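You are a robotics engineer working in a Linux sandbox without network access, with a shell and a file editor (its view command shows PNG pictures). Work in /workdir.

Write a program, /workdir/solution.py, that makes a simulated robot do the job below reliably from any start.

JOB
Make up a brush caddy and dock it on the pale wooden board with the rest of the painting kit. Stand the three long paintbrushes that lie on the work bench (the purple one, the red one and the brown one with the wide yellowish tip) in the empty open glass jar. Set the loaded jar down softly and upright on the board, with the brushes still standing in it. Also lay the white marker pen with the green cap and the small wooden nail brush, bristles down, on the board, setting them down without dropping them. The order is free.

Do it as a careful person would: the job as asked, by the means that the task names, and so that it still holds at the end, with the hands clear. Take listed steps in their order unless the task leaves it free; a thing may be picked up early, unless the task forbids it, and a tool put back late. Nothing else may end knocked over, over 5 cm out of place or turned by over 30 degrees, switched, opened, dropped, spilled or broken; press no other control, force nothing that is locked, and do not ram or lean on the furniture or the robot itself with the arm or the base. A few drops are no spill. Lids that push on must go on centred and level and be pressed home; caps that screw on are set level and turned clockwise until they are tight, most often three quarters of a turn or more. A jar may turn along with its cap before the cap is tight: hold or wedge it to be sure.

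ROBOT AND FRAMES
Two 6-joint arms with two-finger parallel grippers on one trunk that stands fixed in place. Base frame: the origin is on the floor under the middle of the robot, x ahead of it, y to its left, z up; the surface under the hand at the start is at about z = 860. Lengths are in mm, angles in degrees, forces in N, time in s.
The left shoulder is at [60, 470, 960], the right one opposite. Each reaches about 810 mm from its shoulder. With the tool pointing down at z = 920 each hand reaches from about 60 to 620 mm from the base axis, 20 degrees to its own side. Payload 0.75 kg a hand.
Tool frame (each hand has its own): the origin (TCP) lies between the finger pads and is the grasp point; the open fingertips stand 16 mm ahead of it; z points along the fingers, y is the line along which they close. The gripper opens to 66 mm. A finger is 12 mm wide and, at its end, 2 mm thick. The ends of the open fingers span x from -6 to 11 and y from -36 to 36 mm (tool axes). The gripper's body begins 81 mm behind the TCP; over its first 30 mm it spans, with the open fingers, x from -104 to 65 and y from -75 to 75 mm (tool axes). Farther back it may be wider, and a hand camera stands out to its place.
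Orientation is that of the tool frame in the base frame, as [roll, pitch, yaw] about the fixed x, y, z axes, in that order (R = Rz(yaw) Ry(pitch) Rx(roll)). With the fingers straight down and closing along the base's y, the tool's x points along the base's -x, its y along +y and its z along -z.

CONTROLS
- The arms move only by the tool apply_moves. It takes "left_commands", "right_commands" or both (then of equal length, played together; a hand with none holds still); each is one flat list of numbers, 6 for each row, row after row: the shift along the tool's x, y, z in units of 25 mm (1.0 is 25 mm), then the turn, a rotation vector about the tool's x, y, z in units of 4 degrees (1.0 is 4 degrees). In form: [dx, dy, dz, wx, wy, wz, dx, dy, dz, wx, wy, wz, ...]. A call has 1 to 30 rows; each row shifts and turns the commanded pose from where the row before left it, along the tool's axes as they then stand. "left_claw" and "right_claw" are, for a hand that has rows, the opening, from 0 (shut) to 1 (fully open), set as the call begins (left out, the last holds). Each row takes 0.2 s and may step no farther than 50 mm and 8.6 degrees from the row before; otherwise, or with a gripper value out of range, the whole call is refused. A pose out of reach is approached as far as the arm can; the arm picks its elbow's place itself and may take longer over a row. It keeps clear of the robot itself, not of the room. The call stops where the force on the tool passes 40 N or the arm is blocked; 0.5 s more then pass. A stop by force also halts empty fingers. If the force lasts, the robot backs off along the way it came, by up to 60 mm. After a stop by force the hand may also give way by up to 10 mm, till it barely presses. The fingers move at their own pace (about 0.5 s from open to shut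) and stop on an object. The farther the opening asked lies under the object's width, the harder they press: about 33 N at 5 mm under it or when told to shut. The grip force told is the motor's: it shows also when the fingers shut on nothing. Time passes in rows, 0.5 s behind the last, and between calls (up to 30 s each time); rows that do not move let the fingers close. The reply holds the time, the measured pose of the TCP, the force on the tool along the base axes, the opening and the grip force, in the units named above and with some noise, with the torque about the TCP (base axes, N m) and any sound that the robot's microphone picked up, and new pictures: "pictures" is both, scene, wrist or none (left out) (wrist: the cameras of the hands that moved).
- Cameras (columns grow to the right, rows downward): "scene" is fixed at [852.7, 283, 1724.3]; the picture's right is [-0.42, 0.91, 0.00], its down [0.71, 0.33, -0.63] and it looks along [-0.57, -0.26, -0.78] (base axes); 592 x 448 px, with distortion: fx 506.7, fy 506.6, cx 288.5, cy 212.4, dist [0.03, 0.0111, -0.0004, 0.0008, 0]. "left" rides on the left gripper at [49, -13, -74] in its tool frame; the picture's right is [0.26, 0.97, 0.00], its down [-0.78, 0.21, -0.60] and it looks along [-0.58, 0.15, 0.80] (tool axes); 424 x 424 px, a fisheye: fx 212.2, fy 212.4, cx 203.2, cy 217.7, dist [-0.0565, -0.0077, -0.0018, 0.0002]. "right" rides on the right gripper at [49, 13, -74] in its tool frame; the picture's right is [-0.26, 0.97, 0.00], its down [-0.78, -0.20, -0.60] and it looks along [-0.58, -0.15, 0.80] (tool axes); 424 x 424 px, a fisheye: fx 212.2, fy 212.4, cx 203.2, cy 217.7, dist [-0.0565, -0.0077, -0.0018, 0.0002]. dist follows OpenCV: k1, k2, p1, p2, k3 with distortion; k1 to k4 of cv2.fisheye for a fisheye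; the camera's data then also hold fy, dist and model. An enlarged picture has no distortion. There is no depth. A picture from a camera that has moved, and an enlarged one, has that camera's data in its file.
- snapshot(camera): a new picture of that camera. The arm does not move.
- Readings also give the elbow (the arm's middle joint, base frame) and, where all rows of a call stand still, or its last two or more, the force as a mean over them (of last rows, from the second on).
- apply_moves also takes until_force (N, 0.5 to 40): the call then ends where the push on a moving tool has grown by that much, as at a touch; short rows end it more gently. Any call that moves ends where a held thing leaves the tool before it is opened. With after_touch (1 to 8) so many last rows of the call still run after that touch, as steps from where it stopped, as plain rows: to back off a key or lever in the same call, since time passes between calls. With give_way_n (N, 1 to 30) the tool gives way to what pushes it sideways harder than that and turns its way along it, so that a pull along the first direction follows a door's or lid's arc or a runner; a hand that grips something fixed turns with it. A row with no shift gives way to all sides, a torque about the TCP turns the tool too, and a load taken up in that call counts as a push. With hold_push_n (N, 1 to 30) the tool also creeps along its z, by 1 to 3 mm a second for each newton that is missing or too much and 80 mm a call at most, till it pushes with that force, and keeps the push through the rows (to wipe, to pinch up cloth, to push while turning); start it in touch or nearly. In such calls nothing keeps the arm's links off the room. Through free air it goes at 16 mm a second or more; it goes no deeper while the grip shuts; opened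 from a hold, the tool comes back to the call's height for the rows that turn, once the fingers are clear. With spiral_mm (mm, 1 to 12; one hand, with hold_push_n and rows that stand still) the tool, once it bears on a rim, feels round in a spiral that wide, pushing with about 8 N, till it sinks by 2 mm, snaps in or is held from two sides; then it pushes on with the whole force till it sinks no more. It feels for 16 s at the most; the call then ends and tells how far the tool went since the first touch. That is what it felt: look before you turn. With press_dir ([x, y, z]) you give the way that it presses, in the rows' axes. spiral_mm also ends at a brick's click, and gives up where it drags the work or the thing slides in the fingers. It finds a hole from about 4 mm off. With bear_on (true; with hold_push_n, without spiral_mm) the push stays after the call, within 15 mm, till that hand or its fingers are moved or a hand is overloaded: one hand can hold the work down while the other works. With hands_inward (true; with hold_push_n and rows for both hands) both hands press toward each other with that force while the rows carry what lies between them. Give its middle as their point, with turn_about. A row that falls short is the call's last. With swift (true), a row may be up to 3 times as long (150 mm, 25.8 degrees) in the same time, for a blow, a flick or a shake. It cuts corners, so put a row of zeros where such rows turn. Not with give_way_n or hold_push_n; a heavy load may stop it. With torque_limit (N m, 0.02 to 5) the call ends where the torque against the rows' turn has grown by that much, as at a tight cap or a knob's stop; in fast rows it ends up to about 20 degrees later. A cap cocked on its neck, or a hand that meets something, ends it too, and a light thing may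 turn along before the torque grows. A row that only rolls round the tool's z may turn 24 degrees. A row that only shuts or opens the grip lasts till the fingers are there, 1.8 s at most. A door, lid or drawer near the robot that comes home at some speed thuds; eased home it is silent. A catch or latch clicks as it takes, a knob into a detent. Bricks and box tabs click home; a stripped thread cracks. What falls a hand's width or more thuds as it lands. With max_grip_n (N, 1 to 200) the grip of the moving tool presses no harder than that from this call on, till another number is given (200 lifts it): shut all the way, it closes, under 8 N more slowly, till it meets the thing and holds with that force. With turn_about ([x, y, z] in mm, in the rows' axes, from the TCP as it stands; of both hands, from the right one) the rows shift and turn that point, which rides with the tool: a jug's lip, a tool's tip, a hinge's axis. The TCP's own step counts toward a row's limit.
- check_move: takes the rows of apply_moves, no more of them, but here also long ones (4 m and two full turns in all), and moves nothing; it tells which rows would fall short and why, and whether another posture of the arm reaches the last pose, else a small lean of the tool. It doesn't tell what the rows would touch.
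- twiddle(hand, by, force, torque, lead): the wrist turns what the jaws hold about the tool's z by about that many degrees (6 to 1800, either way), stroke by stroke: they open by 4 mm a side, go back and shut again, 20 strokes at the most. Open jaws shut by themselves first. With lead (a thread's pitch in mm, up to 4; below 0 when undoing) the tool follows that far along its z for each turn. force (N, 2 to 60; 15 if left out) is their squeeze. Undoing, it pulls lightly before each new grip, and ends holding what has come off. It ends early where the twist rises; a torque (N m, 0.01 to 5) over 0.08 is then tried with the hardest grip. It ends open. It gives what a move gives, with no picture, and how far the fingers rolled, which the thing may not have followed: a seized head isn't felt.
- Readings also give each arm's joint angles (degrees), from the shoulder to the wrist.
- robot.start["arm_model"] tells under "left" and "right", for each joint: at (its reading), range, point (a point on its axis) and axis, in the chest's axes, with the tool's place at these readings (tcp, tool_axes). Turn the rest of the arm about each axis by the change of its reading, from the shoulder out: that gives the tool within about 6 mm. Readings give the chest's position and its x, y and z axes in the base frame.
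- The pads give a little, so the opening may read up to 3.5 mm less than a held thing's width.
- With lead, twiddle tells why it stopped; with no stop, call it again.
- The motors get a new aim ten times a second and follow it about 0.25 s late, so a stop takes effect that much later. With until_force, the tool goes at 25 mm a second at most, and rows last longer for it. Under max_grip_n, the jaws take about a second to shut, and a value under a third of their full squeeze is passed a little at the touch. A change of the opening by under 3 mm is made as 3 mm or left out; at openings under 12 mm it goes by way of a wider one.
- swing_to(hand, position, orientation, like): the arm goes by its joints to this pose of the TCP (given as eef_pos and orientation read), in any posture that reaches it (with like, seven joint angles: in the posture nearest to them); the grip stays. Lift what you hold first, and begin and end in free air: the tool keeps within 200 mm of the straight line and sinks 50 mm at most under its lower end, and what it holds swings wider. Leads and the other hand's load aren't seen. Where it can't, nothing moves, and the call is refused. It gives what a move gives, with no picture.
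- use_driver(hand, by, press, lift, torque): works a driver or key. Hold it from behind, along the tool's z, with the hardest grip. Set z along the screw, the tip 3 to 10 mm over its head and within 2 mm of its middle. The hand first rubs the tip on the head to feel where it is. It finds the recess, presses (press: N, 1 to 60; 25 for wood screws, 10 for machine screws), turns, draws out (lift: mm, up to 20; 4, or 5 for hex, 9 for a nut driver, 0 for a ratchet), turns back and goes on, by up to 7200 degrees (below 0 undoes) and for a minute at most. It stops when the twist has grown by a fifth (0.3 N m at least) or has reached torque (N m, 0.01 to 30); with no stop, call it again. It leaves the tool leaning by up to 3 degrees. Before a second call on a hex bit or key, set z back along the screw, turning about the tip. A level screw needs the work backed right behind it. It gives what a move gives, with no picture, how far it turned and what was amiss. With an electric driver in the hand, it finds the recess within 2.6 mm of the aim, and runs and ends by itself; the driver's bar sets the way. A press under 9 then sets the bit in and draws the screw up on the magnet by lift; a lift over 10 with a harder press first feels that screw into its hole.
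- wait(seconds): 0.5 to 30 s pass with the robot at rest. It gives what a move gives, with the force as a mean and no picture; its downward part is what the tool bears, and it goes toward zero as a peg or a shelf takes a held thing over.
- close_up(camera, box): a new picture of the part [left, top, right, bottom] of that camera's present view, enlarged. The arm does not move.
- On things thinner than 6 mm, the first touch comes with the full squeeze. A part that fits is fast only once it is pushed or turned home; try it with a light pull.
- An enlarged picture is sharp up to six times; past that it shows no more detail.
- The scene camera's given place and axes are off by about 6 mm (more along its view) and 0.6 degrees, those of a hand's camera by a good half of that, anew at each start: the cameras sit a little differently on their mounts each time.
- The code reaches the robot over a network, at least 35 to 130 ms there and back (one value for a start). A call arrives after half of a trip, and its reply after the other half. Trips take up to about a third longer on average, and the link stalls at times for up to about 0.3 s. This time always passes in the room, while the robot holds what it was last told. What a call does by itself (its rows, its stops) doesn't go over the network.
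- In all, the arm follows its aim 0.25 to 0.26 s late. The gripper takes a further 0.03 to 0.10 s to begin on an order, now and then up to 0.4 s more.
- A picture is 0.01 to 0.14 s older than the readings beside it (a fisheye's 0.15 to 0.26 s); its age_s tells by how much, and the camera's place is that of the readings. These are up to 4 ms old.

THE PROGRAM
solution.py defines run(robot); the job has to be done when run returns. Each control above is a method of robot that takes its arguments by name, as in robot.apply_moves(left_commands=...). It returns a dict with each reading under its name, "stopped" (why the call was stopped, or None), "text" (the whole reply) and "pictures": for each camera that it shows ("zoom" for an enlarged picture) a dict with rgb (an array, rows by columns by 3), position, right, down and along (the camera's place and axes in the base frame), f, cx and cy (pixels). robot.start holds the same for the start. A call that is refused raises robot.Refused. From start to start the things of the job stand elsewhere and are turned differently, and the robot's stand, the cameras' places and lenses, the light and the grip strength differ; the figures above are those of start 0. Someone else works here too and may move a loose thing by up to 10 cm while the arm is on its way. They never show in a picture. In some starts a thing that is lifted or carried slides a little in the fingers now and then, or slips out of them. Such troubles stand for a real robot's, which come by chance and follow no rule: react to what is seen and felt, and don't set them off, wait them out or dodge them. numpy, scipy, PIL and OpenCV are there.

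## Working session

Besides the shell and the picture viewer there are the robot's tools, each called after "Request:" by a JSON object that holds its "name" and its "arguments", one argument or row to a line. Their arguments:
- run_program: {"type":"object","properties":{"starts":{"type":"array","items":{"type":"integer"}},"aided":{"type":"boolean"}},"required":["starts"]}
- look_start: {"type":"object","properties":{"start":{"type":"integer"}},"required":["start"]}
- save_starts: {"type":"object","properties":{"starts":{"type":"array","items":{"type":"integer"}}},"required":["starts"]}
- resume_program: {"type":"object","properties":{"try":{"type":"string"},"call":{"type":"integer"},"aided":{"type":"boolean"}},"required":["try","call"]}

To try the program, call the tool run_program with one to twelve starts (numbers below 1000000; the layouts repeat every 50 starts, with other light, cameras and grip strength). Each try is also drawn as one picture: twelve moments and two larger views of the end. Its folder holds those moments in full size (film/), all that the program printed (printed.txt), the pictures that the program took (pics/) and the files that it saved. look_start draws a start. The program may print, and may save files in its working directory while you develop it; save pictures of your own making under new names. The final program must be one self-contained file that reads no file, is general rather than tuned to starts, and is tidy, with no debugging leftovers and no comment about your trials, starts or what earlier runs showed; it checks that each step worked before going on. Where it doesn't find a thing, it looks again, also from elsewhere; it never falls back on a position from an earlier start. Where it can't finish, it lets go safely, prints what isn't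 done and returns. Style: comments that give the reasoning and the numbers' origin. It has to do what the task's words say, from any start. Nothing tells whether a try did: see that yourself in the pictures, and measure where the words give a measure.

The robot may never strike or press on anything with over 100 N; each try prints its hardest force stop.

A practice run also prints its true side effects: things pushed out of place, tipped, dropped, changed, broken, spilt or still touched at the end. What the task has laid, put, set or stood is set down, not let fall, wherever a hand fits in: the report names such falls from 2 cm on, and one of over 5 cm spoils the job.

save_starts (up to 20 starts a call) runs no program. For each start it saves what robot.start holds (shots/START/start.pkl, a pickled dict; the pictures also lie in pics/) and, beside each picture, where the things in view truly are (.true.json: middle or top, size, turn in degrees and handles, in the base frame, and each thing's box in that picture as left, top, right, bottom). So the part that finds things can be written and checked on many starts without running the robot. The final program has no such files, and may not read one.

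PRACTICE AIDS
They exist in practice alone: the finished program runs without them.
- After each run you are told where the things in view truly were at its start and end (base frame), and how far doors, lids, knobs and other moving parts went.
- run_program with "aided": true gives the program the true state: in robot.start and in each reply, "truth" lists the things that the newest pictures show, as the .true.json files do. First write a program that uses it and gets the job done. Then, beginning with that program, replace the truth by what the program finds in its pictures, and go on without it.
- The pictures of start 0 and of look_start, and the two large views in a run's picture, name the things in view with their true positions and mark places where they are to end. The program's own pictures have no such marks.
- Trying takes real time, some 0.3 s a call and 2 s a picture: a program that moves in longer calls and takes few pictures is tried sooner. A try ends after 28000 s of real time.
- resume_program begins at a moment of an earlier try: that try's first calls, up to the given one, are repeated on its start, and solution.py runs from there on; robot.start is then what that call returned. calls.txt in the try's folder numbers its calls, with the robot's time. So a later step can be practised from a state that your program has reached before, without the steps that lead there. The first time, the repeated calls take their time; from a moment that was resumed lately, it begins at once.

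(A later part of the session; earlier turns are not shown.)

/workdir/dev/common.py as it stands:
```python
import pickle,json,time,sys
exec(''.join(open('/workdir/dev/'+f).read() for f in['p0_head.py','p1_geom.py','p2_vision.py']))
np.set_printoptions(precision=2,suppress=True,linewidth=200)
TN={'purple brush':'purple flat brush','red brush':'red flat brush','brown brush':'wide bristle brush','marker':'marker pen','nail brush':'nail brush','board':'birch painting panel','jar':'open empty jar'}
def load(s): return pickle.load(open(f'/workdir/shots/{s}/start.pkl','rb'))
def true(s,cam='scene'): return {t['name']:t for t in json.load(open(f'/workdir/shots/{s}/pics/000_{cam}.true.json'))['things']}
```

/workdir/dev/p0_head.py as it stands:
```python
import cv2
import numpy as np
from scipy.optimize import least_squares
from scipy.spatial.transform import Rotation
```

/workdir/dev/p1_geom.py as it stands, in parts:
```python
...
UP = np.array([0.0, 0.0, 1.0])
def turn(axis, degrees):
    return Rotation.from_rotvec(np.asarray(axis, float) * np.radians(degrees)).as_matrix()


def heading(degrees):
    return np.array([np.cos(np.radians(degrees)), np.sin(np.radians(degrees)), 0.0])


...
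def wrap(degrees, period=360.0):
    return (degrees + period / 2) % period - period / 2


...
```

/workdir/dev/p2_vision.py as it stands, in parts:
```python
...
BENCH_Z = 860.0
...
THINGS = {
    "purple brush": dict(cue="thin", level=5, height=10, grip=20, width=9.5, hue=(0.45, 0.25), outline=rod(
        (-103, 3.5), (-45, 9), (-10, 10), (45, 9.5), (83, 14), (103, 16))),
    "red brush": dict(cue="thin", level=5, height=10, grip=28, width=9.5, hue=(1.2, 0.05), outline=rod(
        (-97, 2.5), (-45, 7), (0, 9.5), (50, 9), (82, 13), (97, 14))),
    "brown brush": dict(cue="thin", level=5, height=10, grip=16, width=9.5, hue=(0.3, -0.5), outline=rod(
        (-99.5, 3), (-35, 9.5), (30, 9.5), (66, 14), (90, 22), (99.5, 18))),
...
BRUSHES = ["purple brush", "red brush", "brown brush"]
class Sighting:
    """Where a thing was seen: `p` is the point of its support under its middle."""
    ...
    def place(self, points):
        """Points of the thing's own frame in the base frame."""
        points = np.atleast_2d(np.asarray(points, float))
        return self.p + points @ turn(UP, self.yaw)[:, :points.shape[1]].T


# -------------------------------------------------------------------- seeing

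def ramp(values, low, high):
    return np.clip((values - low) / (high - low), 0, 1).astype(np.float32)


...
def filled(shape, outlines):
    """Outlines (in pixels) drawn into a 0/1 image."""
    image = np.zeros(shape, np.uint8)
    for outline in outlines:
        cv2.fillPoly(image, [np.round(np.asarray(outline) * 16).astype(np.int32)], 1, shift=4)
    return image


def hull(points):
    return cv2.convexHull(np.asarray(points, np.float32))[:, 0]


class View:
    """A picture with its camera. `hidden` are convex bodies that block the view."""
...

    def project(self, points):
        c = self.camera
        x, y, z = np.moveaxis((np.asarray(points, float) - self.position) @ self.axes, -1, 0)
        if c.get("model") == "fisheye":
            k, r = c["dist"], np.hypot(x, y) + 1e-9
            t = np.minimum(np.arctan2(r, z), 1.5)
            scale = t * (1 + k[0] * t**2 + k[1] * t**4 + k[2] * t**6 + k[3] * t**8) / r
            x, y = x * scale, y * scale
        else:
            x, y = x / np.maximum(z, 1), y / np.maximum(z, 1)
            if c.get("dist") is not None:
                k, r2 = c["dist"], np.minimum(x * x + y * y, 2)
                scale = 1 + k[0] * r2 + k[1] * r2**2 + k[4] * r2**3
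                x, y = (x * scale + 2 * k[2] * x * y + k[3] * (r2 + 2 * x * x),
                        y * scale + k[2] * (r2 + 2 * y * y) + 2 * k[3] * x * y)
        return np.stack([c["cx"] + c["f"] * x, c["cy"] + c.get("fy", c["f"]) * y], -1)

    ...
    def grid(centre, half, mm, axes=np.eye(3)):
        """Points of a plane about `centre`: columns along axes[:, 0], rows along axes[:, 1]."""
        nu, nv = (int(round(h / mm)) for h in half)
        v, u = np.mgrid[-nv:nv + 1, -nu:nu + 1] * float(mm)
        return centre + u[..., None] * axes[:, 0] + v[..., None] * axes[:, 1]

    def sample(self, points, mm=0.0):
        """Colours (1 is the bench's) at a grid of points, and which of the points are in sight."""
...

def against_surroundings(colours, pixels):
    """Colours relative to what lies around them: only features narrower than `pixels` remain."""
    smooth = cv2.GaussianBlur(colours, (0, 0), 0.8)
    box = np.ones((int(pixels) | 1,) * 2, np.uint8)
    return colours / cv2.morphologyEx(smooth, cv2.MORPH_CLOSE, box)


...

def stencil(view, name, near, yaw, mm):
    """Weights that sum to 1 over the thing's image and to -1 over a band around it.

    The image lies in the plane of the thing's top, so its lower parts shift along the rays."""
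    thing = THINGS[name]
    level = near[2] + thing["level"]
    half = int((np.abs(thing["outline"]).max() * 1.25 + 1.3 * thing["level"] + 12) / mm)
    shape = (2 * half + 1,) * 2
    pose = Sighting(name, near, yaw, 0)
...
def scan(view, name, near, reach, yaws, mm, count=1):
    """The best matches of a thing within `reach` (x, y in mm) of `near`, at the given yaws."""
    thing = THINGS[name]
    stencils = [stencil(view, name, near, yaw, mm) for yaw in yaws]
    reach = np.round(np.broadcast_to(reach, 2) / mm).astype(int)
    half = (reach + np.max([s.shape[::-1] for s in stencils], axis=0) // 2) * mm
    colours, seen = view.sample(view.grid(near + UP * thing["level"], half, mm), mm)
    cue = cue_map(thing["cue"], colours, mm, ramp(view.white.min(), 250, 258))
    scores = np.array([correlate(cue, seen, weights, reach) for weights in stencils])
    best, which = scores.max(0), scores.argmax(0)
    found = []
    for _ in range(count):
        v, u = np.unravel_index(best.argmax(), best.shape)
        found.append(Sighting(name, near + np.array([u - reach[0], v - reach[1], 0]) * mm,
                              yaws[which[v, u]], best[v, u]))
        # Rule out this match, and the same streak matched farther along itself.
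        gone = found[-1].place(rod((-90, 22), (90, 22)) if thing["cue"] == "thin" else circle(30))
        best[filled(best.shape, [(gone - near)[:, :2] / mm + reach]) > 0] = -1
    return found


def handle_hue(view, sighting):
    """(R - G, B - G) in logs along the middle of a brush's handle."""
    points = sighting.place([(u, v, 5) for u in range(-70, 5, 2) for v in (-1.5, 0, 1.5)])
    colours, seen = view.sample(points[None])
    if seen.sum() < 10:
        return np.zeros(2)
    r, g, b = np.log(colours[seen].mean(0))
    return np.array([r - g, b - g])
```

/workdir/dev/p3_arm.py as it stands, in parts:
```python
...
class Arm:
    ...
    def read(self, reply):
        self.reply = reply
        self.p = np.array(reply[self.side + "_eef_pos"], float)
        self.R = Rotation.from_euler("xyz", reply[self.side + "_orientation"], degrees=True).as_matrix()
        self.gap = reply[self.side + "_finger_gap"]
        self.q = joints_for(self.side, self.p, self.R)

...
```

```bash
cd /workdir && cat > /tmp/t4.py <<'E'
exec(open('/workdir/dev/common.py').read())
C=np.array([430,0,860.])
rec=[]
for s in range(40):
    d=load(s); T=true(s); v=View(d['pictures']['scene']); t0=time.time()
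    for c in scan(v,'red brush',C,(260,460),np.arange(0,360,4),2.5,12):
        lab='-'
        for n in BRUSHES:
            t=T[TN[n]]; e=(np.array(t['centre'])-c.p)@turn(UP,t['yaw'])
            if abs(e[0])<60 and abs(e[1])<28 and abs(wrap(c.yaw-t['yaw'],180))<9: lab=n
        fits={}
        for n in BRUSHES:
            f=max((scan(v,n,c.p,22,c.yaw+k+np.arange(-3,3.1,1.5),1.5)[0] for k in (0,180)),key=lambda f:f.score)
            fits[n]=f
        rec.append((s,lab,c.score,{n:(f.p,f.yaw,f.score,handle_hue(v,f)) for n,f in fits.items()},c.p))
        if lab!='-':
            f=fits[lab]; t=T[TN[lab]]; e=(np.array(t['centre'])-f.p)@turn(UP,t['yaw'])
            print(s,lab[:3],'%.2f'%c.score,np.array([f.score for f in fits.values()]),handle_hue(v,f),e[:2].round(0),round(wrap(f.yaw-t['yaw'])))
        elif max(f.score for f in fits.values())>0.35:
            f=max(fits.values(),key=lambda f:f.score)
            print(s,'   ','%.2f'%c.score,np.array([f.score for f in fits.values()]),handle_hue(v,f),f.p[:2].round(),f.yaw)
pickle.dump(rec,open('/tmp/rec.pkl','wb'))
E
time python /tmp/t4.py > /tmp/o4.txt; for k in pur red bro; do grep -c $k /tmp/o4.txt; grep $k /tmp/o4.txt; done; grep -v -E "pur|red|bro" /tmp/o4.txt | head -80
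```

```text
41
0 pur 0.71 [0.72 0.69 0.7 ] [0.2  0.11] [ 1. -3.] -1
1 pur 0.63 [0.67 0.58 0.63] [0.19 0.08] [-2. -1.] -1
2 pur 0.71 [0.68 0.68 0.65] [0.29 0.21] [12.  6.] 2
3 pur 0.73 [0.72 0.67 0.66] [0.29 0.26] [-5. -7.] 1
4 pur 0.60 [0.63 0.66 0.59] [0.24 0.22] [-3. -1.] 2
5 pur 0.73 [0.7  0.71 0.67] [0.29 0.22] [-4. -6.] 0
6 pur 0.64 [0.75 0.71 0.71] [0.19 0.09] [-0.  2.] -2
7 pur 0.69 [0.77 0.73 0.7 ] [0.19 0.07] [-0. 10.] 0
8 pur 0.63 [0.78 0.75 0.72] [0.29 0.18] [ 7. -4.] 0
9 pur 0.67 [0.72 0.71 0.67] [0.23 0.18] [9. 5.] 0
10 pur 0.64 [0.66 0.64 0.62] [0.2  0.25] [12. -4.] 0
11 pur 0.76 [0.79 0.73 0.73] [0.2  0.09] [ 2. -6.] -1
12 pur 0.58 [0.69 0.71 0.65] [0.23 0.15] [-4. -1.] 0
13 pur 0.59 [0.57 0.47 0.54] [0.13 0.06] [-1. 13.] -1
14 pur 0.70 [0.75 0.7  0.69] [0.2  0.14] [ 7. -0.] 0
15 pur 0.71 [0.78 0.74 0.73] [0.19 0.12] [22. 16.] -2
16 pur 0.71 [0.75 0.7  0.69] [0.3 0.2] [-7. -9.] 1
17 pur 0.70 [0.68 0.6  0.66] [0.3  0.23] [ 8. -0.] 0
18 pur 0.62 [0.7  0.66 0.65] [0.22 0.16] [-6. 10.] 0
19 pur 0.70 [0.74 0.71 0.7 ] [0.23 0.1 ] [-1. -4.] 0
20 pur 0.65 [0.66 0.62 0.67] [0.33 0.25] [ 0. -6.] 2
21 pur 0.67 [0.72 0.71 0.67] [0.29 0.2 ] [ 8. -0.] 0
22 pur 0.75 [0.77 0.74 0.73] [0.19 0.09] [6. 2.] 0
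23 pur 0.65 [0.64 0.65 0.63] [0.23 0.19] [23.  2.] 2
23 pur 0.56 [0.57 0.56 0.56] [ 0.08 -0.06] [-35.   1.] -178
24 pur 0.69 [0.71 0.68 0.67] [0.26 0.19] [ -0. -10.] 0
25 pur 0.55 [0.7  0.71 0.65] [0.19 0.16] [ -6. -10.] 0
26 pur 0.60 [0.6  0.65 0.57] [0.12 0.2 ] [3. 1.] 2
27 pur 0.61 [0.69 0.69 0.65] [0.21 0.16] [ 4. -2.] 0
28 pur 0.69 [0.67 0.57 0.65] [0.24 0.1 ] [  1. -17.] 0
29 pur 0.63 [0.73 0.76 0.67] [0.19 0.19] [-8. -4.] 0
30 pur 0.73 [0.69 0.67 0.66] [0.28 0.22] [-7.  3.] 0
31 pur 0.69 [0.62 0.58 0.6 ] [0.33 0.24] [  9. -14.] 2
32 pur 0.75 [0.75 0.68 0.68] [0.21 0.08] [-5. -0.] 0
33 pur 0.73 [0.7  0.72 0.64] [0.16 0.12] [2. 6.] 0
34 pur 0.67 [0.82 0.79 0.74] [0.19 0.16] [-7. -8.] 0
35 pur 0.72 [0.72 0.66 0.73] [0.27 0.13] [15.  8.] -2
36 pur 0.59 [0.72 0.7  0.66] [0.25 0.13] [-6. -1.] 0
37 pur 0.66 [0.74 0.74 0.69] [0.27 0.22] [1. 1.] 0
38 pur 0.70 [0.68 0.69 0.68] [0.25 0.16] [ 3. -1.] 0
39 pur 0.72 [0.7  0.68 0.69] [0.29 0.24] [ 7. -3.] 1
40
0 red 0.58 [0.6  0.67 0.59] [0.67 0.1 ] [ 5. -1.] 0
1 red 0.69 [0.71 0.72 0.7 ] [0.66 0.09] [-2. -1.] 0
2 red 0.83 [0.75 0.77 0.76] [0.85 0.13] [-13.  -5.] 1
3 red 0.68 [0.74 0.75 0.72] [0.85 0.19] [ 8. 10.] 0
4 red 0.65 [0.7  0.79 0.71] [0.88 0.19] [-13.   1.] 0
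5 red 0.68 [0.76 0.83 0.71] [0.9  0.16] [6. 6.] 0
6 red 0.61 [0.7  0.73 0.68] [0.75 0.13] [ 1. -2.] 0
7 red 0.65 [0.73 0.77 0.75] [1.01 0.15] [ 2. 11.] 0
8 red 0.62 [0.66 0.76 0.64] [0.92 0.14] [15.  5.] 0
9 red 0.75 [0.71 0.77 0.69] [0.78 0.15] [-4. -7.] -1
10 red 0.58 [0.55 0.59 0.49] [0.29 0.09] [-13.   8.] -180
11 red 0.79 [0.77 0.8  0.73] [0.96 0.17] [-1. -6.] 0
12 red 0.67 [0.71 0.8  0.69] [0.62 0.1 ] [3. 2.] 0
13 red 0.73 [0.7  0.74 0.7 ] [0.69 0.11] [ 14. -12.] 0
14 red 0.62 [0.72 0.79 0.7 ] [0.71 0.13] [-5. -2.] 0
15 red 0.66 [0.72 0.75 0.69] [0.64 0.12] [-21. -17.] 0
16 red 0.74 [0.74 0.81 0.71] [0.87 0.14] [-12.  -6.] -1
17 red 0.76 [0.7  0.71 0.68] [0.92 0.16] [ 1. -0.] 0
18 red 0.73 [0.71 0.77 0.67] [0.64 0.09] [ 8. -8.] -1
19 red 0.69 [0.72 0.77 0.71] [0.67 0.08] [ 0. -6.] 0
20 red 0.78 [0.7  0.68 0.71] [0.95 0.16] [13.  9.] 0
21 red 0.69 [0.66 0.68 0.62] [0.74 0.09] [-2. -3.] 0
22 red 0.61 [0.68 0.74 0.68] [0.79 0.12] [-8. -1.] 0
23 red 0.78 [0.7  0.66 0.71] [0.61 0.09] [ 6. -1.] 0
24 red 0.72 [0.71 0.8  0.69] [0.65 0.09] [-2. 10.] 0
25 red 0.67 [0.65 0.77 0.67] [0.58 0.12] [ -4. -10.] 0
26 red 0.67 [0.63 0.7  0.59] [0.59 0.17] [ 2. -0.] 0
27 red 0.65 [0.72 0.78 0.68] [0.74 0.12] [-6.  0.] 0
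28 red 0.69 [0.7  0.71 0.71] [0.91 0.13] [  0. -14.] 0
29 red 0.66 [0.7 0.8 0.7] [0.73 0.19] [-2. -6.] 0
30 red 0.77 [0.74 0.78 0.72] [0.78 0.13] [-9.  7.] 0
31 red 0.72 [0.69 0.62 0.67] [1.04 0.16] [ -4. -16.] 2
32 red 0.73 [0.75 0.79 0.72] [0.79 0.1 ] [2. 2.] 0
33 red 0.60 [0.69 0.77 0.66] [0.67 0.16] [-0. 10.] 0
34 red 0.69 [0.73 0.8  0.7 ] [0.9  0.22] [8. 8.] 0
35 red 0.78 [0.7  0.68 0.69] [0.92 0.14] [13. 12.] -2
36 red 0.49 [0.6  0.8  0.62] [0.85 0.1 ] [ 5. -3.] 0
37 red 0.79 [0.74 0.83 0.73] [0.87 0.17] [ 1. -0.] 0
38 red 0.66 [0.71 0.79 0.67] [0.67 0.08] [-6.  2.] 0
39 red 0.77 [0.71 0.72 0.72] [0.99 0.22] [ 1. -4.] 2
41
0 bro 0.69 [0.73 0.72 0.8 ] [ 0.13 -0.17] [ 3. -2.] 0
1 bro 0.59 [0.61 0.58 0.66] [ 0.11 -0.12] [-2.  4.] 0
2 bro 0.69 [0.64 0.6  0.71] [ 0.18 -0.2 ] [-10.  -4.] 0
3 bro 0.72 [0.67 0.62 0.76] [ 0.13 -0.14] [-2. 16.] 0
4 bro 0.73 [0.68 0.7  0.71] [ 0.2  -0.15] [  9. -11.] 0
5 bro 0.74 [0.67 0.64 0.75] [ 0.16 -0.17] [ 6. -0.] -1
6 bro 0.64 [0.58 0.55 0.63] [ 0.19 -0.12] [11. -4.] 0
6 bro 0.50 [0.49 0.51 0.49] [ 0.07 -0.25] [-37.  -1.] 178
7 bro 0.74 [0.7  0.66 0.76] [ 0.26 -0.33] [ 9. -3.] 0
8 bro 0.70 [0.69 0.66 0.74] [ 0.17 -0.21] [-9.  3.] 0
9 bro 0.66 [0.6  0.56 0.64] [ 0.31 -0.32] [13. -4.] 0
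10 bro 0.65 [0.6  0.55 0.66] [ 0.13 -0.14] [-5.  4.] -1
11 bro 0.75 [0.73 0.66 0.79] [ 0.19 -0.21] [ 1. -6.] 0
12 bro 0.67 [0.69 0.7  0.78] [ 0.12 -0.15] [5. 1.] 0
13 bro 0.73 [0.76 0.75 0.83] [ 0.28 -0.31] [-7. -0.] 0
14 bro 0.61 [0.59 0.62 0.63] [ 0.16 -0.13] [-4. -5.] 0
15 bro 0.64 [0.66 0.64 0.73] [ 0.25 -0.22] [ -7. -10.] 0
16 bro 0.79 [0.79 0.77 0.85] [ 0.25 -0.33] [-10.   3.] 0
17 bro 0.64 [0.66 0.61 0.69] [ 0.23 -0.17] [-2.  3.] -1
18 bro 0.54 [0.59 0.55 0.63] [ 0.19 -0.13] [-18.  12.] 0
19 bro 0.59 [0.66 0.62 0.69] [ 0.13 -0.13] [-7. -2.] 0
20 bro 0.66 [0.73 0.67 0.76] [ 0.31 -0.36] [-6. 10.] 2
21 bro 0.67 [0.63 0.58 0.64] [ 0.16 -0.2 ] [-11.  -1.] 0
22 bro 0.72 [0.74 0.75 0.81] [ 0.15 -0.17] [1. 5.] 0
23 bro 0.68 [0.62 0.59 0.67] [ 0.18 -0.19] [ 1. -2.] -1
24 bro 0.73 [0.68 0.71 0.78] [ 0.14 -0.16] [-2. 11.] 0
25 bro 0.68 [0.76 0.74 0.82] [ 0.19 -0.17] [2. 7.] 0
26 bro 0.51 [0.53 0.58 0.61] [ 0.02 -0.06] [-7.  3.] 0
27 bro 0.61 [0.67 0.68 0.75] [ 0.12 -0.13] [-5. -1.] 0
28 bro 0.62 [0.58 0.53 0.62] [ 0.19 -0.2 ] [  5. -12.] 0
29 bro 0.67 [0.67 0.64 0.72] [ 0.22 -0.17] [2. 3.] -2
30 bro 0.63 [0.63 0.6  0.69] [ 0.16 -0.19] [8. 1.] 0
31 bro 0.69 [0.7  0.67 0.76] [ 0.27 -0.26] [  9. -14.] 0
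32 bro 0.72 [0.68 0.64 0.72] [ 0.21 -0.29] [ 1. -5.] 1
33 bro 0.71 [0.73 0.78 0.82] [ 0.19 -0.21] [3. 1.] 0
34 bro 0.77 [0.75 0.71 0.82] [ 0.2  -0.22] [-5.  8.] 0
35 bro 0.56 [0.5  0.5  0.54] [ 0.26 -0.26] [ 1. -6.] 1
36 bro 0.63 [0.64 0.58 0.63] [ 0.29 -0.32] [ -3. -11.] 2
37 bro 0.58 [0.65 0.61 0.7 ] [ 0.24 -0.21] [5. 1.] 1
38 bro 0.64 [0.62 0.6  0.66] [ 0.23 -0.2 ] [-2. -9.] 2
39 bro 0.74 [0.72 0.71 0.77] [ 0.15 -0.17] [-3.  5.] 0
0     0.46 [0.42 0.44 0.45] [0.02 0.02] [204.  -6.] 83.0
0     0.43 [0.52 0.59 0.5 ] [0.03 0.04] [456. 258.] 97.5
0     0.42 [0.45 0.5  0.43] [ 0.09 -0.12] [326.  98.] 169.5
0     0.41 [0.46 0.52 0.44] [ 0.02 -0.03] [ 453. -275.] 81.5
0     0.40 [0.47 0.48 0.43] [ 0.03 -0.05] [439. 394.] 277.5
0     0.40 [0.41 0.44 0.4 ] [0.04 0.01] [202.  72.] 270.5
0     0.39 [0.45 0.46 0.4 ] [ 0.01 -0.14] [ 470. -140.] 264.0
0     0.36 [0.43 0.45 0.41] [ 0.08 -0.  ] [219.  78.] 259.0
0     0.34 [0.32 0.36 0.33] [0. 0.] [684. 138.] 240.0
1     0.67 [0.65 0.62 0.66] [ 0.21 -0.28] [392.  82.] 181.5
1     0.53 [0.5  0.52 0.53] [ 0.22 -0.27] [320.  80.] 1.5
1     0.48 [0.44 0.49 0.44] [0. 0.] [682. 222.] 176.0
1     0.41 [0.39 0.4  0.41] [0.42 0.07] [ 637. -201.] 76.0
1     0.40 [0.43 0.44 0.44] [ 0.02 -0.02] [460.  82.] 181.5
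1     0.40 [0.49 0.47 0.44] [0.07 0.  ] [386. 335.] 265.0
1     0.39 [0.48 0.55 0.48] [0.08 0.07] [446. 188.] 84.0
1     0.38 [0.37 0.43 0.38] [ 0.07 -0.1 ] [466.  -4.] 90.5
1     0.37 [0.35 0.39 0.36] [-0.12 -0.1 ] [342. 194.] 96.0
2     0.48 [0.5  0.55 0.51] [ 0.07 -0.  ] [282. 319.] 289.5
2     0.46 [0.52 0.57 0.51] [0.04 0.02] [382. 255.] 272.0
2     0.42 [0.51 0.56 0.51] [ 0.02 -0.03] [ 444. -244.] 90.5
2     0.42 [0.48 0.51 0.48] [ 0.02 -0.04] [387. 115.] 93.0
2     0.40 [0.52 0.56 0.52] [0.07 0.02] [328. 188.] 109.5
2     0.36 [0.34 0.34 0.39] [0. 0.] [ 578. -141.] 140.0
2     0.35 [0.32 0.33 0.37] [0. 0.] [578. -14.] 220.0
2     0.35 [0.38 0.44 0.37] [ 0.15 -0.24] [338. -58.] 77.5
2     0.34 [0.42 0.44 0.4 ] [ 0.03 -0.16] [ 437. -102.] 275.0
3     0.46 [0.52 0.51 0.51] [0.07 0.02] [349. 320.] 276.0
3     0.44 [0.49 0.53 0.49] [ 0.02 -0.02] [458. 232.] 109.5
3     0.44 [0.49 0.55 0.49] [ 0.02 -0.01] [ 494. -395.] 97.5
3     0.43 [0.38 0.43 0.41] [0. 0.] [680. -67.] 137.5
3     0.42 [0.42 0.43 0.42] [ 0.02 -0.01] [250. -42.] 105.5
3     0.41 [0.51 0.57 0.51] [0.04 0.06] [415. 362.] 288.0
3     0.38 [0.43 0.46 0.44] [ 0.02 -0.1 ] [ 473. -258.] 280.0
3     0.38 [0.37 0.4  0.45] [0. 0.] [676. -40.] 193.0
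3     0.37 [0.37 0.41 0.39] [0. 0.] [ 688. -101.] 237.0
4     0.47 [0.43 0.43 0.48] [0. 0.] [632. -80.] 240.0
4     0.46 [0.52 0.56 0.49] [0.04 0.06] [442. 258.] 256.0
4     0.41 [0.48 0.52 0.46] [0.09 0.03] [350. 140.] 92.0
4     0.39 [0.45 0.47 0.42] [ 0.1 -0.3] [ 275. -234.] 9.5
4     0.38 [0.4  0.4  0.37] [1.18 1.61] [ 634. -120.] 137.0
4     0.37 [0.41 0.46 0.4 ] [ 0.12 -0.17] [404. -28.] 90.5
4     0.36 [0.37 0.38 0.41] [0. 0.] [645. -81.] 229.5
4     0.35 [0.46 0.5  0.46] [ 0.01 -0.01] [ 412. -212.] 189.5
4     0.34 [0.31 0.35 0.36] [0. 0.] [625.  20.] 226.5
5     0.51 [0.51 0.55 0.49] [ 0.15 -0.23] [378. -55.] 293.5
5     0.44 [0.52 0.56 0.5 ] [0.08 0.  ] [403. 285.] 267.0
5     0.40 [0.39 0.45 0.44] [0. 0.] [676. -92.] 204.0
5     0.39 [0.47 0.54 0.47] [0.05 0.04] [442. 238.] 268.0
5     0.39 [0.44 0.47 0.43] [ 0.03 -0.15] [ 447. -335.] 291.0
5     0.38 [0.34 0.39 0.35] [ 0.11 -0.15] [242.  72.] 272.0
5     0.36 [0.42 0.44 0.39] [ 0.02 -0.04] [436.  92.] 88.0
5     0.36 [0.36 0.36 0.38] [0. 0.] [660. -59.] 282.5
6     0.58 [0.59 0.62 0.56] [ 0.15 -0.23] [364.  40.] 100.0
6     0.57 [0.5  0.54 0.6 ] [ 0.09 -0.05] [214.  69.] 275.0
6     0.50 [0.54 0.6  0.54] [0.06 0.07] [434. 300.] 96.0
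6     0.48 [0.48 0.52 0.47] [ 0.11 -0.1 ] [227. -12.] 101.5
6     0.45 [0.4  0.37 0.43] [0.41 0.62] [635. -18.] 245.5
6     0.42 [0.4  0.45 0.39] [ 0.09 -0.11] [306. 125.] 186.5
6     0.42 [0.48 0.49 0.44] [0.08 0.  ] [352. 202.] 88.0
7     0.46 [0.38 0.42 0.45] [ 0.2  -0.23] [289.  70.] 262.5
7     0.45 [0.51 0.56 0.5 ] [0.06 0.04] [518.  95.] 78.5
7     0.43 [0.5  0.51 0.5 ] [ 0.08 -0.  ] [408. 385.] 269.5
7     0.43 [0.48 0.49 0.45] [ 0.02 -0.03] [547. 232.] 258.5
7     0.41 [0.5  0.56 0.5 ] [ 0.02 -0.03] [ 526. -157.] 168.0
7     0.41 [0.44 0.44 0.43] [ 0.06 -0.15] [ 388. -129.] 349.0
7     0.38 [0.51 0.54 0.48] [0.12 0.  ] [408. 245.] 89.5
7     0.37 [0.39 0.4  0.44] [ 0.18 -0.17] [272.  73.] 274.5
7     0.36 [0.37 0.41 0.41] [0. 0.] [678. -64.] 128.0
8     0.46 [0.54 0.61 0.54] [0.08 0.05] [494. 335.] 270.5
8     0.43 [0.46 0.51 0.45] [ 0.17 -0.26] [430.  60.] 288.0
8     0.42 [0.49 0.55 0.48] [ 0.1  -0.13] [ 498. -172.] 85.0
8     0.41 [0.4  0.4  0.39] [ 0.03 -0.02] [677. 282.] 5.0
8     0.38 [0.45 0.49 0.42] [ 0.01 -0.03] [494. 195.] 89.5
8     0.38 [0.47 0.51 0.45] [ 0.27 -0.12] [308. 367.] 349.0
8     0.35 [0.33 0.33 0.36] [0. 0.] [685.  86.] 220.0
8     0.34 [0.38 0.42 0.37] [ 0.02 -0.13] [508. -32.] 267.0
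9     0.65 [0.59 0.6  0.67] [ 0.07 -0.03] [202.  34.] 85.0
9     0.61 [0.52 0.56 0.53] [ 0.18 -0.21] [269. 132.] 352.0
9     0.48 [0.43 0.48 0.41] [0. 0.] [625. 277.] 179.0
real	1m15.406s
user	1m13.559s
sys	0m2.030s
```

```bash
cd /workdir && python - <<'E'
s=open('dev/p2_vision.py').read()
a=s.index('def against_surroundings'); b=s.index('def stencil')
s=s[:a]+'''def surroundings(colours, pixels):
    """The colours with every dark feature narrower than `pixels` painted over."""
    smooth = cv2.GaussianBlur(colours, (0, 0), 0.8)
    return cv2.morphologyEx(smooth, cv2.MORPH_CLOSE, np.ones((int(pixels) | 1,) * 2, np.uint8))


def cue_map(cue, view, points, mm):
    """How much each point of a grid looks like a kind of thing (0 to 1), and where that can be told."""
    colours, seen = view.sample(points, mm)
    r, g, b = np.moveaxis(np.log(colours), -1, 0)
    if cue == "thin":       # handles keep under half of the light in some channel, shadows over 0.75
        backdrop = surroundings(colours, 28 / mm)
        return ramp((colours / backdrop).min(-1), 0.8, 0.5), seen & (backdrop[..., 1] > 0.45)
    if cue == "green":
        return ramp(g - np.maximum(r, b), 0.06, 0.22), seen
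    if cue == "wood":       # yellow-brown, and brighter than the floor boards
        # Where the picture is overexposed, the wood keeps only a fifth of its colour.
        gain = 1 + 4 * ramp(view.white.min(), 250, 258) * ramp(g, -0.1, -0.03)
        return ramp((r - b) * gain, 0.12, 0.3) * ramp((g - b) * gain, 0.05, 0.15) * ramp(r, -0.6, -0.35), seen
    # Seen through the glass, the bench is a neutral grey, 0.5 to 0.75 as bright.
    return (ramp((colours / surroundings(colours, 100 / mm)).mean(-1), 0.92, 0.72)
            * ramp(g, -1.3, -0.95) * ramp(colours.max(-1) / colours.min(-1), 1.4, 1.2)), seen


'''+s[b:]
s=s.replace('''    colours, seen = view.sample(view.grid(near + UP * thing["level"], half, mm), mm)
    cue = cue_map(thing["cue"], colours, mm, ramp(view.white.min(), 250, 258))
''','''    cue, seen = cue_map(thing["cue"], view, view.grid(near + UP * thing["level"], half, mm), mm)
''')
s=s.replace('''    def project(self, points):''','''    def without(self, bodies):
        """The same view with more bodies blocking it."""
        view = copy.copy(self)
        view.clear = self.clear & ~filled(self.clear.shape, [hull(self.project(body)) for body in bodies])
        return view

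    def project(self, points):''')
s=s.replace('''        return self.p + points @ turn(UP, self.yaw)[:, :points.shape[1]].T
''','''        return self.p + points @ turn(UP, self.yaw)[:, :points.shape[1]].T

    def body(self, margin=0.0):
        """Corners of the prism that holds the thing, `margin` wider all round."""
        outline = THINGS[self.name]["outline"]
        foot = self.place(outline + margin * np.sign(outline))
        return np.vstack([foot, foot + UP * THINGS[self.name]["height"]])
''')
s=s.replace("hue=(0.45, 0.25)","hue=(0.24, 0.17)").replace("hue=(1.2, 0.05)","hue=(0.8, 0.14)").replace("hue=(0.3, -0.5)","hue=(0.2, -0.21)")
a=s.index('def handle_hue')
s=s[:a]+'''def refine(view, rough, reach=8, swing=4, mm=1.0):
    """A rough sighting fitted more closely; a brush is also tried end for end."""
    yaws = rough.yaw + np.linspace(-swing, swing, 2 * int(swing) + 1)
    if rough.name in BRUSHES:
        yaws = np.concatenate([yaws, yaws + 180])
    return scan(view, rough.name, rough.p, reach, yaws, mm)[0]


def handle_hue(view, brush):
    """(R - G, B - G) in logs along the middle of a brush's handle."""
    points = view.grid(brush.place([-30, 0, 5])[0], (60, 20), 1, turn(UP, brush.yaw))
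    cue, seen = cue_map("thin", view, points, 1)
    handle = (seen & (cue > 0.3))[18:23, 20:-20]
    if handle.sum() < 20:
        return np.zeros(2)
    r, g, b = np.log(view.sample(points)[0][18:23, 20:-20][handle].mean(0))
    return np.array([r - g, b - g])


# The part of the bench that the two arms cover: its middle and its half sizes.
WORK_MIDDLE, WORK_HALF = np.array([430.0, 0.0, BENCH_Z]), (260, 500)


def find_solid(view, name):
    """The best match anywhere on the bench for a thing other than a brush."""
    yaws = {"jar": [0], "marker": np.arange(0, 360, 6)}.get(name, np.arange(0, 180, 8))
    rough = scan(view, name, WORK_MIDDLE, WORK_HALF, yaws, 2.5)[0]
    return refine(view, rough, swing=0 if name == "jar" else 6)


def find_brushes(view, names):
    """The best match for each of these brushes: streaks first, then told apart by outline and hue."""
    matches = []
    for streak in scan(view, "red brush", WORK_MIDDLE, WORK_HALF, np.arange(0, 360, 4), 2.5, count=10):
        for name in BRUSHES:
            brush = refine(view, Sighting(name, streak.p, streak.yaw, 0), reach=24, swing=3, mm=1.5)
            brush.score -= 0.6 * max(np.linalg.norm(handle_hue(view, brush) - THINGS[name]["hue"]) - 0.15, 0)
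            matches.append(brush)
    found = {}
    for brush in sorted(matches, key=lambda b: -b.score):
        taken = any(np.linalg.norm(brush.p - b.p) < 70 and abs(wrap(brush.yaw - b.yaw, 180)) < 10
                    and abs((brush.p - b.p) @ heading(b.yaw + 90)) < 9 for b in found.values())
        if brush.name not in found and not taken:
            found[brush.name] = brush
    return {name: found[name] for name in names if name in found}, matches
'''
open('dev/p2_vision.py','w').write(s)
open('dev/p0_head.py','w').write('import copy\n\n'+open('dev/p0_head.py').read())
E
cat > /tmp/t5.py <<'E'
exec(open('/workdir/dev/common.py').read())
R={}
for s in range(int(sys.argv[1]),int(sys.argv[2])):
    d=load(s); T=true(s); v=View(d['pictures']['scene']); t0=time.time()
    F={n:find_solid(v,n) for n in ['board','nail brush','marker','jar']}
    v2=v.without([F[n].body(3) for n in ['board','nail brush','marker']])
    B,M=find_brushes(v2,BRUSHES); F.update(B)
    # camera fit
    P=np.array([T[TN[n]]['centre'] for n in F]); Q=np.array([f.p+UP*(P[i,2]-860) for i,f in enumerate(F.values())])
    def res(x): 
        c=np.array(v.position); Pw=c+x[:3]+(P-c)@Rotation.from_rotvec(np.radians(x[3:])).as_matrix().T
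        return np.concatenate([(v.cast(Pw,P[:,2:])-Q)[:,:2].ravel(),x[:3]/6,x[3:]/.6])
    def cast(pts,z): rays=pts-v.position; return v.position+rays*((z-v.position[2])/rays[:,2:])
    v.cast=cast
    o=least_squares(res,np.zeros(6),loss='soft_l1'); r=o.fun[:14].reshape(-1,2)
    out=[]
    for (n,f),e in zip(F.items(),r):
        ye=0 if n=='jar' else wrap(f.yaw-T[TN[n]]['yaw'],180 if n in('board','nail brush') else 360)
        e=e@turn(UP,T[TN[n]]['yaw'])[:2,:2]
        x=''
        if n in BRUSHES:
            others=[m.score for m in M if m.name==n and not(np.linalg.norm(m.p-f.p)<70 and abs(wrap(m.yaw-f.yaw,180))<10)]
            x='/%.2f'%max(others)
        out.append('%s %3.0f%3.0f%4.0f %.2f%s'%(n[:3],*e,ye,f.score,x))
    print('%2d'%s,*out,sep='|'); R[s]=o.x
pickle.dump(R,open('/tmp/cam%s.pkl'%sys.argv[1],'wb'))
E
export OMP_NUM_THREADS=1; (python /tmp/t5.py 0 20 > /tmp/a.txt & python /tmp/t5.py 20 40 > /tmp/b.txt; wait); cat /tmp/a.txt /tmp/b.txt
```

```text
Traceback (most recent call last):
  File "/tmp/t5.py", line 1, in <module>
    exec(open('/workdir/dev/common.py').read())
    ~~~~^^^^^^^^^^^^^^^^^^^^^^^^^^^^^^^^^^^^^^^
  File "<string>", line 2, in <module>
  File "<string>", line 5, in <module>
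NameError: name 'np' is not defined
Traceback (most recent call last):
  File "/tmp/t5.py", line 1, in <module>
    exec(open('/workdir/dev/common.py').read())
    ~~~~^^^^^^^^^^^^^^^^^^^^^^^^^^^^^^^^^^^^^^^
  File "<string>", line 2, in <module>
  File "<string>", line 5, in <module>
NameError: name 'np' is not defined
```

```bash
cd /workdir && cat > dev/p0_head.py <<'E'
import copy

import cv2
import numpy as np
from scipy.optimize import least_squares
from scipy.spatial.transform import Rotation

E
export OMP_NUM_THREADS=1; (python /tmp/t5.py 0 20 > /tmp/a.txt & python /tmp/t5.py 20 40 > /tmp/b.txt; wait); cat /tmp/a.txt /tmp/b.txt
```

```text
 0|boa   1  1   2 0.75|nai   1 -0   0 0.68|mar   1 -2   0 0.74|jar  -0 -1   0 0.63|pur  -2  1  -1 0.72/0.59|red  -6  0   0 0.70/0.45|bro  -1 -0   0 0.78/0.60
 1|boa   1  0   1 0.57|nai  -2 -4   3 0.56|mar   1 -0  -1 0.76|jar  16  3   0 0.33|pur   0  0  -1 0.67/0.58|red   0  1   0 0.72/0.42|bro  -0  2   1 0.67/0.54
 2|boa  -0  2   1 0.76|nai  -0  0   1 0.66|mar   0 -1   0 0.81|jar   1 -0   0 0.60|pur   6  0   1 0.70/0.53|red   0 -0   1 0.77/0.44|bro  -0  0   1 0.73/0.53
 3|boa  -0  2   0 0.67|nai  -1 -0  -1 0.79|mar   2  1   3 0.80|jar   1 -0   0 0.60|pur   0  1   1 0.72/0.57|red   4  0   0 0.77/0.43|bro  -1  0   0 0.76/0.47
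 4|boa  -1  2   3 0.69|nai  -0  0   5 0.71|mar  -0  0   0 0.76|jar  -1 -0   0 0.65|pur   7  0   1 0.63/0.60|red  -0 -0   1 0.76/0.40|bro   8  2   0 0.72/0.50
 5|boa  -0  0   0 0.76|nai   2  0  -1 0.86|mar   2 -1  -1 0.75|jar  -0 -1   0 0.64|pur   2 -1   0 0.70/0.55|red   1  1   0 0.85/0.31|bro  -1  0  -1 0.75/0.51
 6|boa  -1 -2  -1 0.52|nai  -0  2   6 0.56|mar  -1 -1   0 0.81|jar   0 -0   0 0.57|pur  -0 -1  -1 0.78/0.56|red   0 -0   0 0.75/0.43|bro   9  0   0 0.62/0.63
 7|boa   1 -1   1 0.79|nai   0 -0  -1 0.84|mar   1 -1   0 0.78|jar  -0  0   0 0.59|pur  -0 -0  -1 0.77/0.51|red   1 -0  -1 0.71/0.45|bro   1  0   0 0.79/0.61
 8|boa   0  2   2 0.66|nai  -2 -1   0 0.89|mar   2  0  -2 0.75|jar  -1 -1   0 0.78|pur   1  1   0 0.77/0.56|red   9 -2   0 0.74/0.51|bro   2  0   0 0.75/0.57
 9|boa   1 -0  -1 0.66|nai   1  0  -3 0.77|mar  -1 -0  -2 0.73|jar   0  1   0 0.62|pur   2 -0   0 0.72/0.64|red   0  0  -1 0.77/0.43|bro  99  2   1 0.66/0.63
10|boa   1 -0  -3 0.57|nai   1 -0  -3 0.84|mar  -3 -3   0 0.60|jar  -4 -1   0 0.71|pur   0 -0   1 0.66/0.54|red -14  3-180 0.42/0.41|bro -93173-119 0.69/0.68
11|boa  -1 -0   0 0.82|nai  -1  0   3 0.80|mar   4 -1  -1 0.74|jar  -0  1   0 0.63|pur   1  0  -1 0.79/0.58|red   1  0   0 0.80/0.48|bro  -0  0   0 0.79/0.64
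12|boa  -2  1   0 0.74|nai   0 -1  -2 0.59|mar   0 -0  -1 0.78|jar  -0  0   0 0.59|pur   0 -0   0 0.70/0.59|red  -0  0  -1 0.77/0.44|bro  -3  0  -1 0.76/0.51
13|boa  -1 -0   1 0.75|nai  -1  1   1 0.92|mar  -1 -1  -1 0.80|jar   2  3   0 0.53|pur  -0 -0   0 0.58/0.58|red   3  0   0 0.77/0.41|bro   1 -0   0 0.81/0.53
14|boa -16 -1   0 0.60|nai   1  3  -3 0.69|mar  -0 -1   0 0.80|jar   0 -1   0 0.64|pur   1  0   0 0.75/0.55|red   0  0   0 0.80/0.44|bro 274233  85 0.64/0.63
15|boa  -0  2   0 0.56|nai   0  0  -1 0.84|mar   3 -0   0 0.58|jar  -3  4   0 0.60|pur   3  0  -1 0.80/0.58|red  -0  1   0 0.71/0.49|bro  -0 -1   0 0.73/0.64
16|boa  -0  0   1 0.77|nai   0 -0  -1 0.90|mar  -1 -3   1 0.82|jar  -0 -1   0 0.77|pur  -0 -0   1 0.75/0.59|red  -1 -0   0 0.82/0.49|bro  -0 -0   0 0.85/0.55
17|boa   1  1   0 0.58|nai  -0 -0   3 0.55|mar   5 -1  -2 0.71|jar   5 -5   0 0.47|pur   8 -1   0 0.68/0.59|red   1 -0  -1 0.73/0.39|bro   3 -0   0 0.70/0.51
18|boa  -1 -2   0 0.67|nai  -0 -0  -1 0.70|mar   1  1  -2 0.65|jar   0 -1   0 0.52|pur   0 -0   0 0.70/0.58|red  -1  1   0 0.75/0.40|bro   0  1   0 0.62/0.52
19|boa  -1  2   2 0.55|nai  -1 -0   3 0.54|mar   2 -0   0 0.70|jar  -1  1   0 0.59|pur   0  0   1 0.74/0.56|red  -1  1   1 0.77/0.46|bro  -3  1   0 0.70/0.65
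20|boa  -0  1  -1 0.70|nai   0  0   2 0.83|mar  -1 -1   0 0.82|jar   4 -1   0 0.51|pur   5 -1   1 0.65/0.49|red   1  1   0 0.69/0.41|bro  -0 -1   1 0.79/0.50
21|boa  -0  3  -1 0.68|nai  -1 -1  -1 0.86|mar   9 -3  -3 0.72|jar   0 -1   0 0.62|pur   3 -0   0 0.73/0.63|red   1  2   0 0.78/0.45|bro   1 -1  -1 0.69/0.52
22|boa   1 -1  -1 0.68|nai  -0  0   0 0.81|mar   2 -0   1 0.67|jar  -0  2   0 0.63|pur   0  0   1 0.78/0.62|red   0 -1   0 0.75/0.50|bro  -0 -0   0 0.81/0.63
23|boa  -0  0  -1 0.61|nai  -0  1  -2 0.76|mar   1 -2   0 0.69|jar   0 -3   0 0.66|pur  16  0   1 0.65/0.59|red   2  1  -1 0.64/0.40|bro  -1 -0   1 0.69/0.53
24|boa   2  8   1 0.57|nai  -0 -1   0 0.73|mar   1 -0   0 0.78|jar  -0  0   0 0.60|pur  -0 -0   0 0.71/0.58|red  -0  0   0 0.79/0.47|bro  -0  0   0 0.78/0.52
25|boa  -0 -0  -1 0.72|nai   0 -0   0 0.90|mar   7 -1   1 0.59|jar  -0-10   0 0.46|pur  -0  0   0 0.70/0.62|red   0  0   0 0.72/0.40|bro   1  1   0 0.81/0.53
26|boa -13 -2   0 0.42|nai  -0 -1  -5 0.61|mar   5 -2   0 0.61|jar  -0 -3   0 0.47|pur   1 -0   1 0.60/0.46|red   0 -1   0 0.65/0.25|bro   0 -0   0 0.56/0.49
27|boa  -1 -3   0 0.56|nai  -0 -0   1 0.54|mar   4 -1   0 0.63|jar  -1 -0   0 0.58|pur   2 -2   0 0.69/0.58|red  -1  1   0 0.77/0.43|bro  -1 -0   0 0.75/0.52
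28|boa  -1  1   1 0.81|nai   0 -0   0 0.88|mar   2 -1   1 0.78|jar   0 -1   0 0.65|pur  -2  1   0 0.67/0.47|red  -1  1   0 0.69/0.38|bro  -1  1   0 0.64/0.56
29|boa  -1  1   1 0.64|nai  -0  0   2 0.85|mar  -0 -1  -1 0.75|jar  -0  2   0 0.76|pur  -0 -0   0 0.72/0.55|red   0 -1  -1 0.77/0.47|bro   2  0  -1 0.74/0.53
30|boa   0  1  -1 0.72|nai  -0 -0   0 0.92|mar  -0 -1  -3 0.78|jar   3  1   0 0.73|pur   4  0   1 0.71/0.54|red  -1 -0   1 0.82/0.44|bro  -1  0  -1 0.68/0.54
31|boa  -2  1   1 0.70|nai  -2 -4   5 0.69|mar   0 -4   2 0.71|jar   0  0   0 0.47|pur  14  1   2 0.63/0.54|red   1  0   1 0.61/0.38|bro   1  0   1 0.75/0.52
32|boa  -3  1   0 0.76|nai  -0 -0   0 0.81|mar   1 -0   0 0.76|jar  -2 -1   0 0.56|pur  -1 -0   0 0.75/0.53|red  -1 -0   0 0.81/0.43|bro  -0  0   1 0.72/0.60
33|boa   1 -0   1 0.69|nai  -0 -0  -2 0.82|mar   6  1   1 0.56|jar  -0  0   0 0.62|pur  -2 -0   0 0.70/0.61|red  -1  1   0 0.77/0.45|bro   0 -1   0 0.81/0.52
34|boa   0 -0   0 0.76|nai  -0 -0  -2 0.86|mar   8 -1   1 0.67|jar  -0 -2   0 0.68|pur   0  0   0 0.81/0.65|red  -9 -0   0 0.83/0.51|bro   1 -0   0 0.81/0.62
35|boa   0 -1   0 0.77|nai  -0  1   0 0.86|mar  -3  0  -3 0.78|jar  -0  1   0 0.70|pur   1  0  -1 0.70/0.48|red   0  0  -1 0.68/0.20|bro   1 -1   1 0.54/0.58
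36|boa   4 -0  -1 0.62|nai  -2 -1   5 0.48|mar   7 -2   0 0.66|jar  -1  2   0 0.53|pur  -2 -1   0 0.69/0.54|red   0 -0   0 0.81/0.47|bro   8 -1   1 0.60/0.59
37|boa  -1 -2   0 0.80|nai   0  0  -1 0.88|mar   0 -2   0 0.86|jar  -1  1   0 0.72|pur   2 -1   1 0.74/0.53|red   3  0   0 0.83/0.48|bro   2 -1   1 0.70/0.54
38|boa  -0  1   2 0.61|nai   2 -1   1 0.69|mar   0  0   1 0.81|jar  -2 -0   0 0.60|pur  -2 -0   1 0.69/0.51|red   0  0   0 0.82/0.48|bro  -0 -0   2 0.65/0.56
39|boa   2 -1   1 0.68|nai  -1  0   3 0.69|mar   2 -6   2 0.71|jar  -0  0   0 0.65|pur   1 -0   0 0.71/0.61|red   1 -1   1 0.77/0.46|bro  -1 -0   1 0.78/0.50
```

```bash
cd /workdir && cat > /tmp/t6.py <<'E'
exec(open('/workdir/dev/common.py').read())
rows=[]
for s in map(int,sys.argv[1:]):
    d=load(s); T=true(s); v=View(d['pictures']['scene'])
    F={n:find_solid(v,n) for n in ['board','nail brush','marker','jar']}
    v2=v.without([F[n].body(3) for n in ['board','nail brush','marker']])
    B,M=find_brushes(v2,BRUSHES); F.update(B)
    mm=1.6; pts=v.grid(np.array([430,0,865.]),(260,480),mm)
    col,seen=v.sample(pts); a=np.clip(col[:,:,::-1]*220,0,255).astype(np.uint8)*seen[...,None].astype(np.uint8)
    px=lambda P:np.round((v.cast(P,865)-pts[0,0])[:,:2]/mm*16).astype(np.int32)
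    for f in F.values(): cv2.polylines(a,[px(f.place(THINGS[f.name]['outline'])+UP*THINGS[f.name]['level'])],True,(0,0,255),1,cv2.LINE_AA,4)
    c,k=cue_map('thin',v2,pts,mm); b=np.dstack([c*255*k+100*~k,c*255*k,c*255*k]).astype(np.uint8)
    c,k=cue_map('wood',v,pts,mm); e=np.dstack([c*255*k+100*~k,c*255*k,c*255*k]).astype(np.uint8)
    rows.append(np.hstack([i.transpose(1,0,2)[:,:] for i in (a,b,e)]))
    for m in sorted(M,key=lambda m:-m.score)[:14]: print(s,m.name,m.p[:2].round(),m.yaw,round(m.score,2),handle_hue(v2,m))
cv2.imwrite('/workdir/view/a.png',np.vstack(rows))
E
python /tmp/t6.py 9 10 14 26 | grep brown
```

```text
9 brown brush [235. -91.] 351.0 0.66 [ 0.07 -0.04]
9 brown brush [ 334. -107.] 350.0 0.63 [ 0.27 -0.34]
9 brown brush [435. 280.] 269.0 0.53 [0.23 0.19]
9 brown brush [226. -94.] -3.0 0.48 [0. 0.]
9 brown brush [391. 352.] 247.0 0.42 [0.23 0.02]
9 brown brush [365. 290.] 67.0 0.39 [0.75 0.14]
10 brown brush [ 644. -194.] 338.0 0.69 [ 0.28 -0.42]
10 brown brush [ 480. -308.] 97.0 0.68 [ 0.11 -0.14]
10 brown brush [ 488. -374.] 97.0 0.48 [ 0.06 -0.07]
10 brown brush [470. 253.] 269.0 0.45 [0.22 0.26]
10 brown brush [ 470. -242.] 280.0 0.44 [ 0.1  -0.34]
10 brown brush [288. 238.] 103.0 0.42 [0.33 0.11]
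14 brown brush [315.  52.] 345.0 0.64 [ 0.16 -0.22]
14 brown brush [ 500. -264.] 260.0 0.63 [ 0.15 -0.13]
14 brown brush [381.  36.] 167.0 0.58 [ 0.14 -0.2 ]
14 brown brush [431. 306.] 120.0 0.57 [0.22 0.14]
14 brown brush [352. 215.] 270.0 0.45 [0.68 0.12]
14 brown brush [400. 361.] 301.0 0.43 [ 0.03 -0.06]
26 brown brush [ 485. -111.] 90.0 0.56 [ 0.03 -0.07]
26 brown brush [306.  80.] -3.0 0.49 [ 0.06 -0.11]
26 brown brush [376.  79.] 180.0 0.46 [ 0.1  -0.18]
26 brown brush [432. 258.] 269.0 0.42 [0.13 0.21]
26 brown brush [378. 228.] 261.0 0.37 [0.58 0.17]
26 brown brush [366. 159.] 260.0 0.34 [0.24 0.1 ]
```

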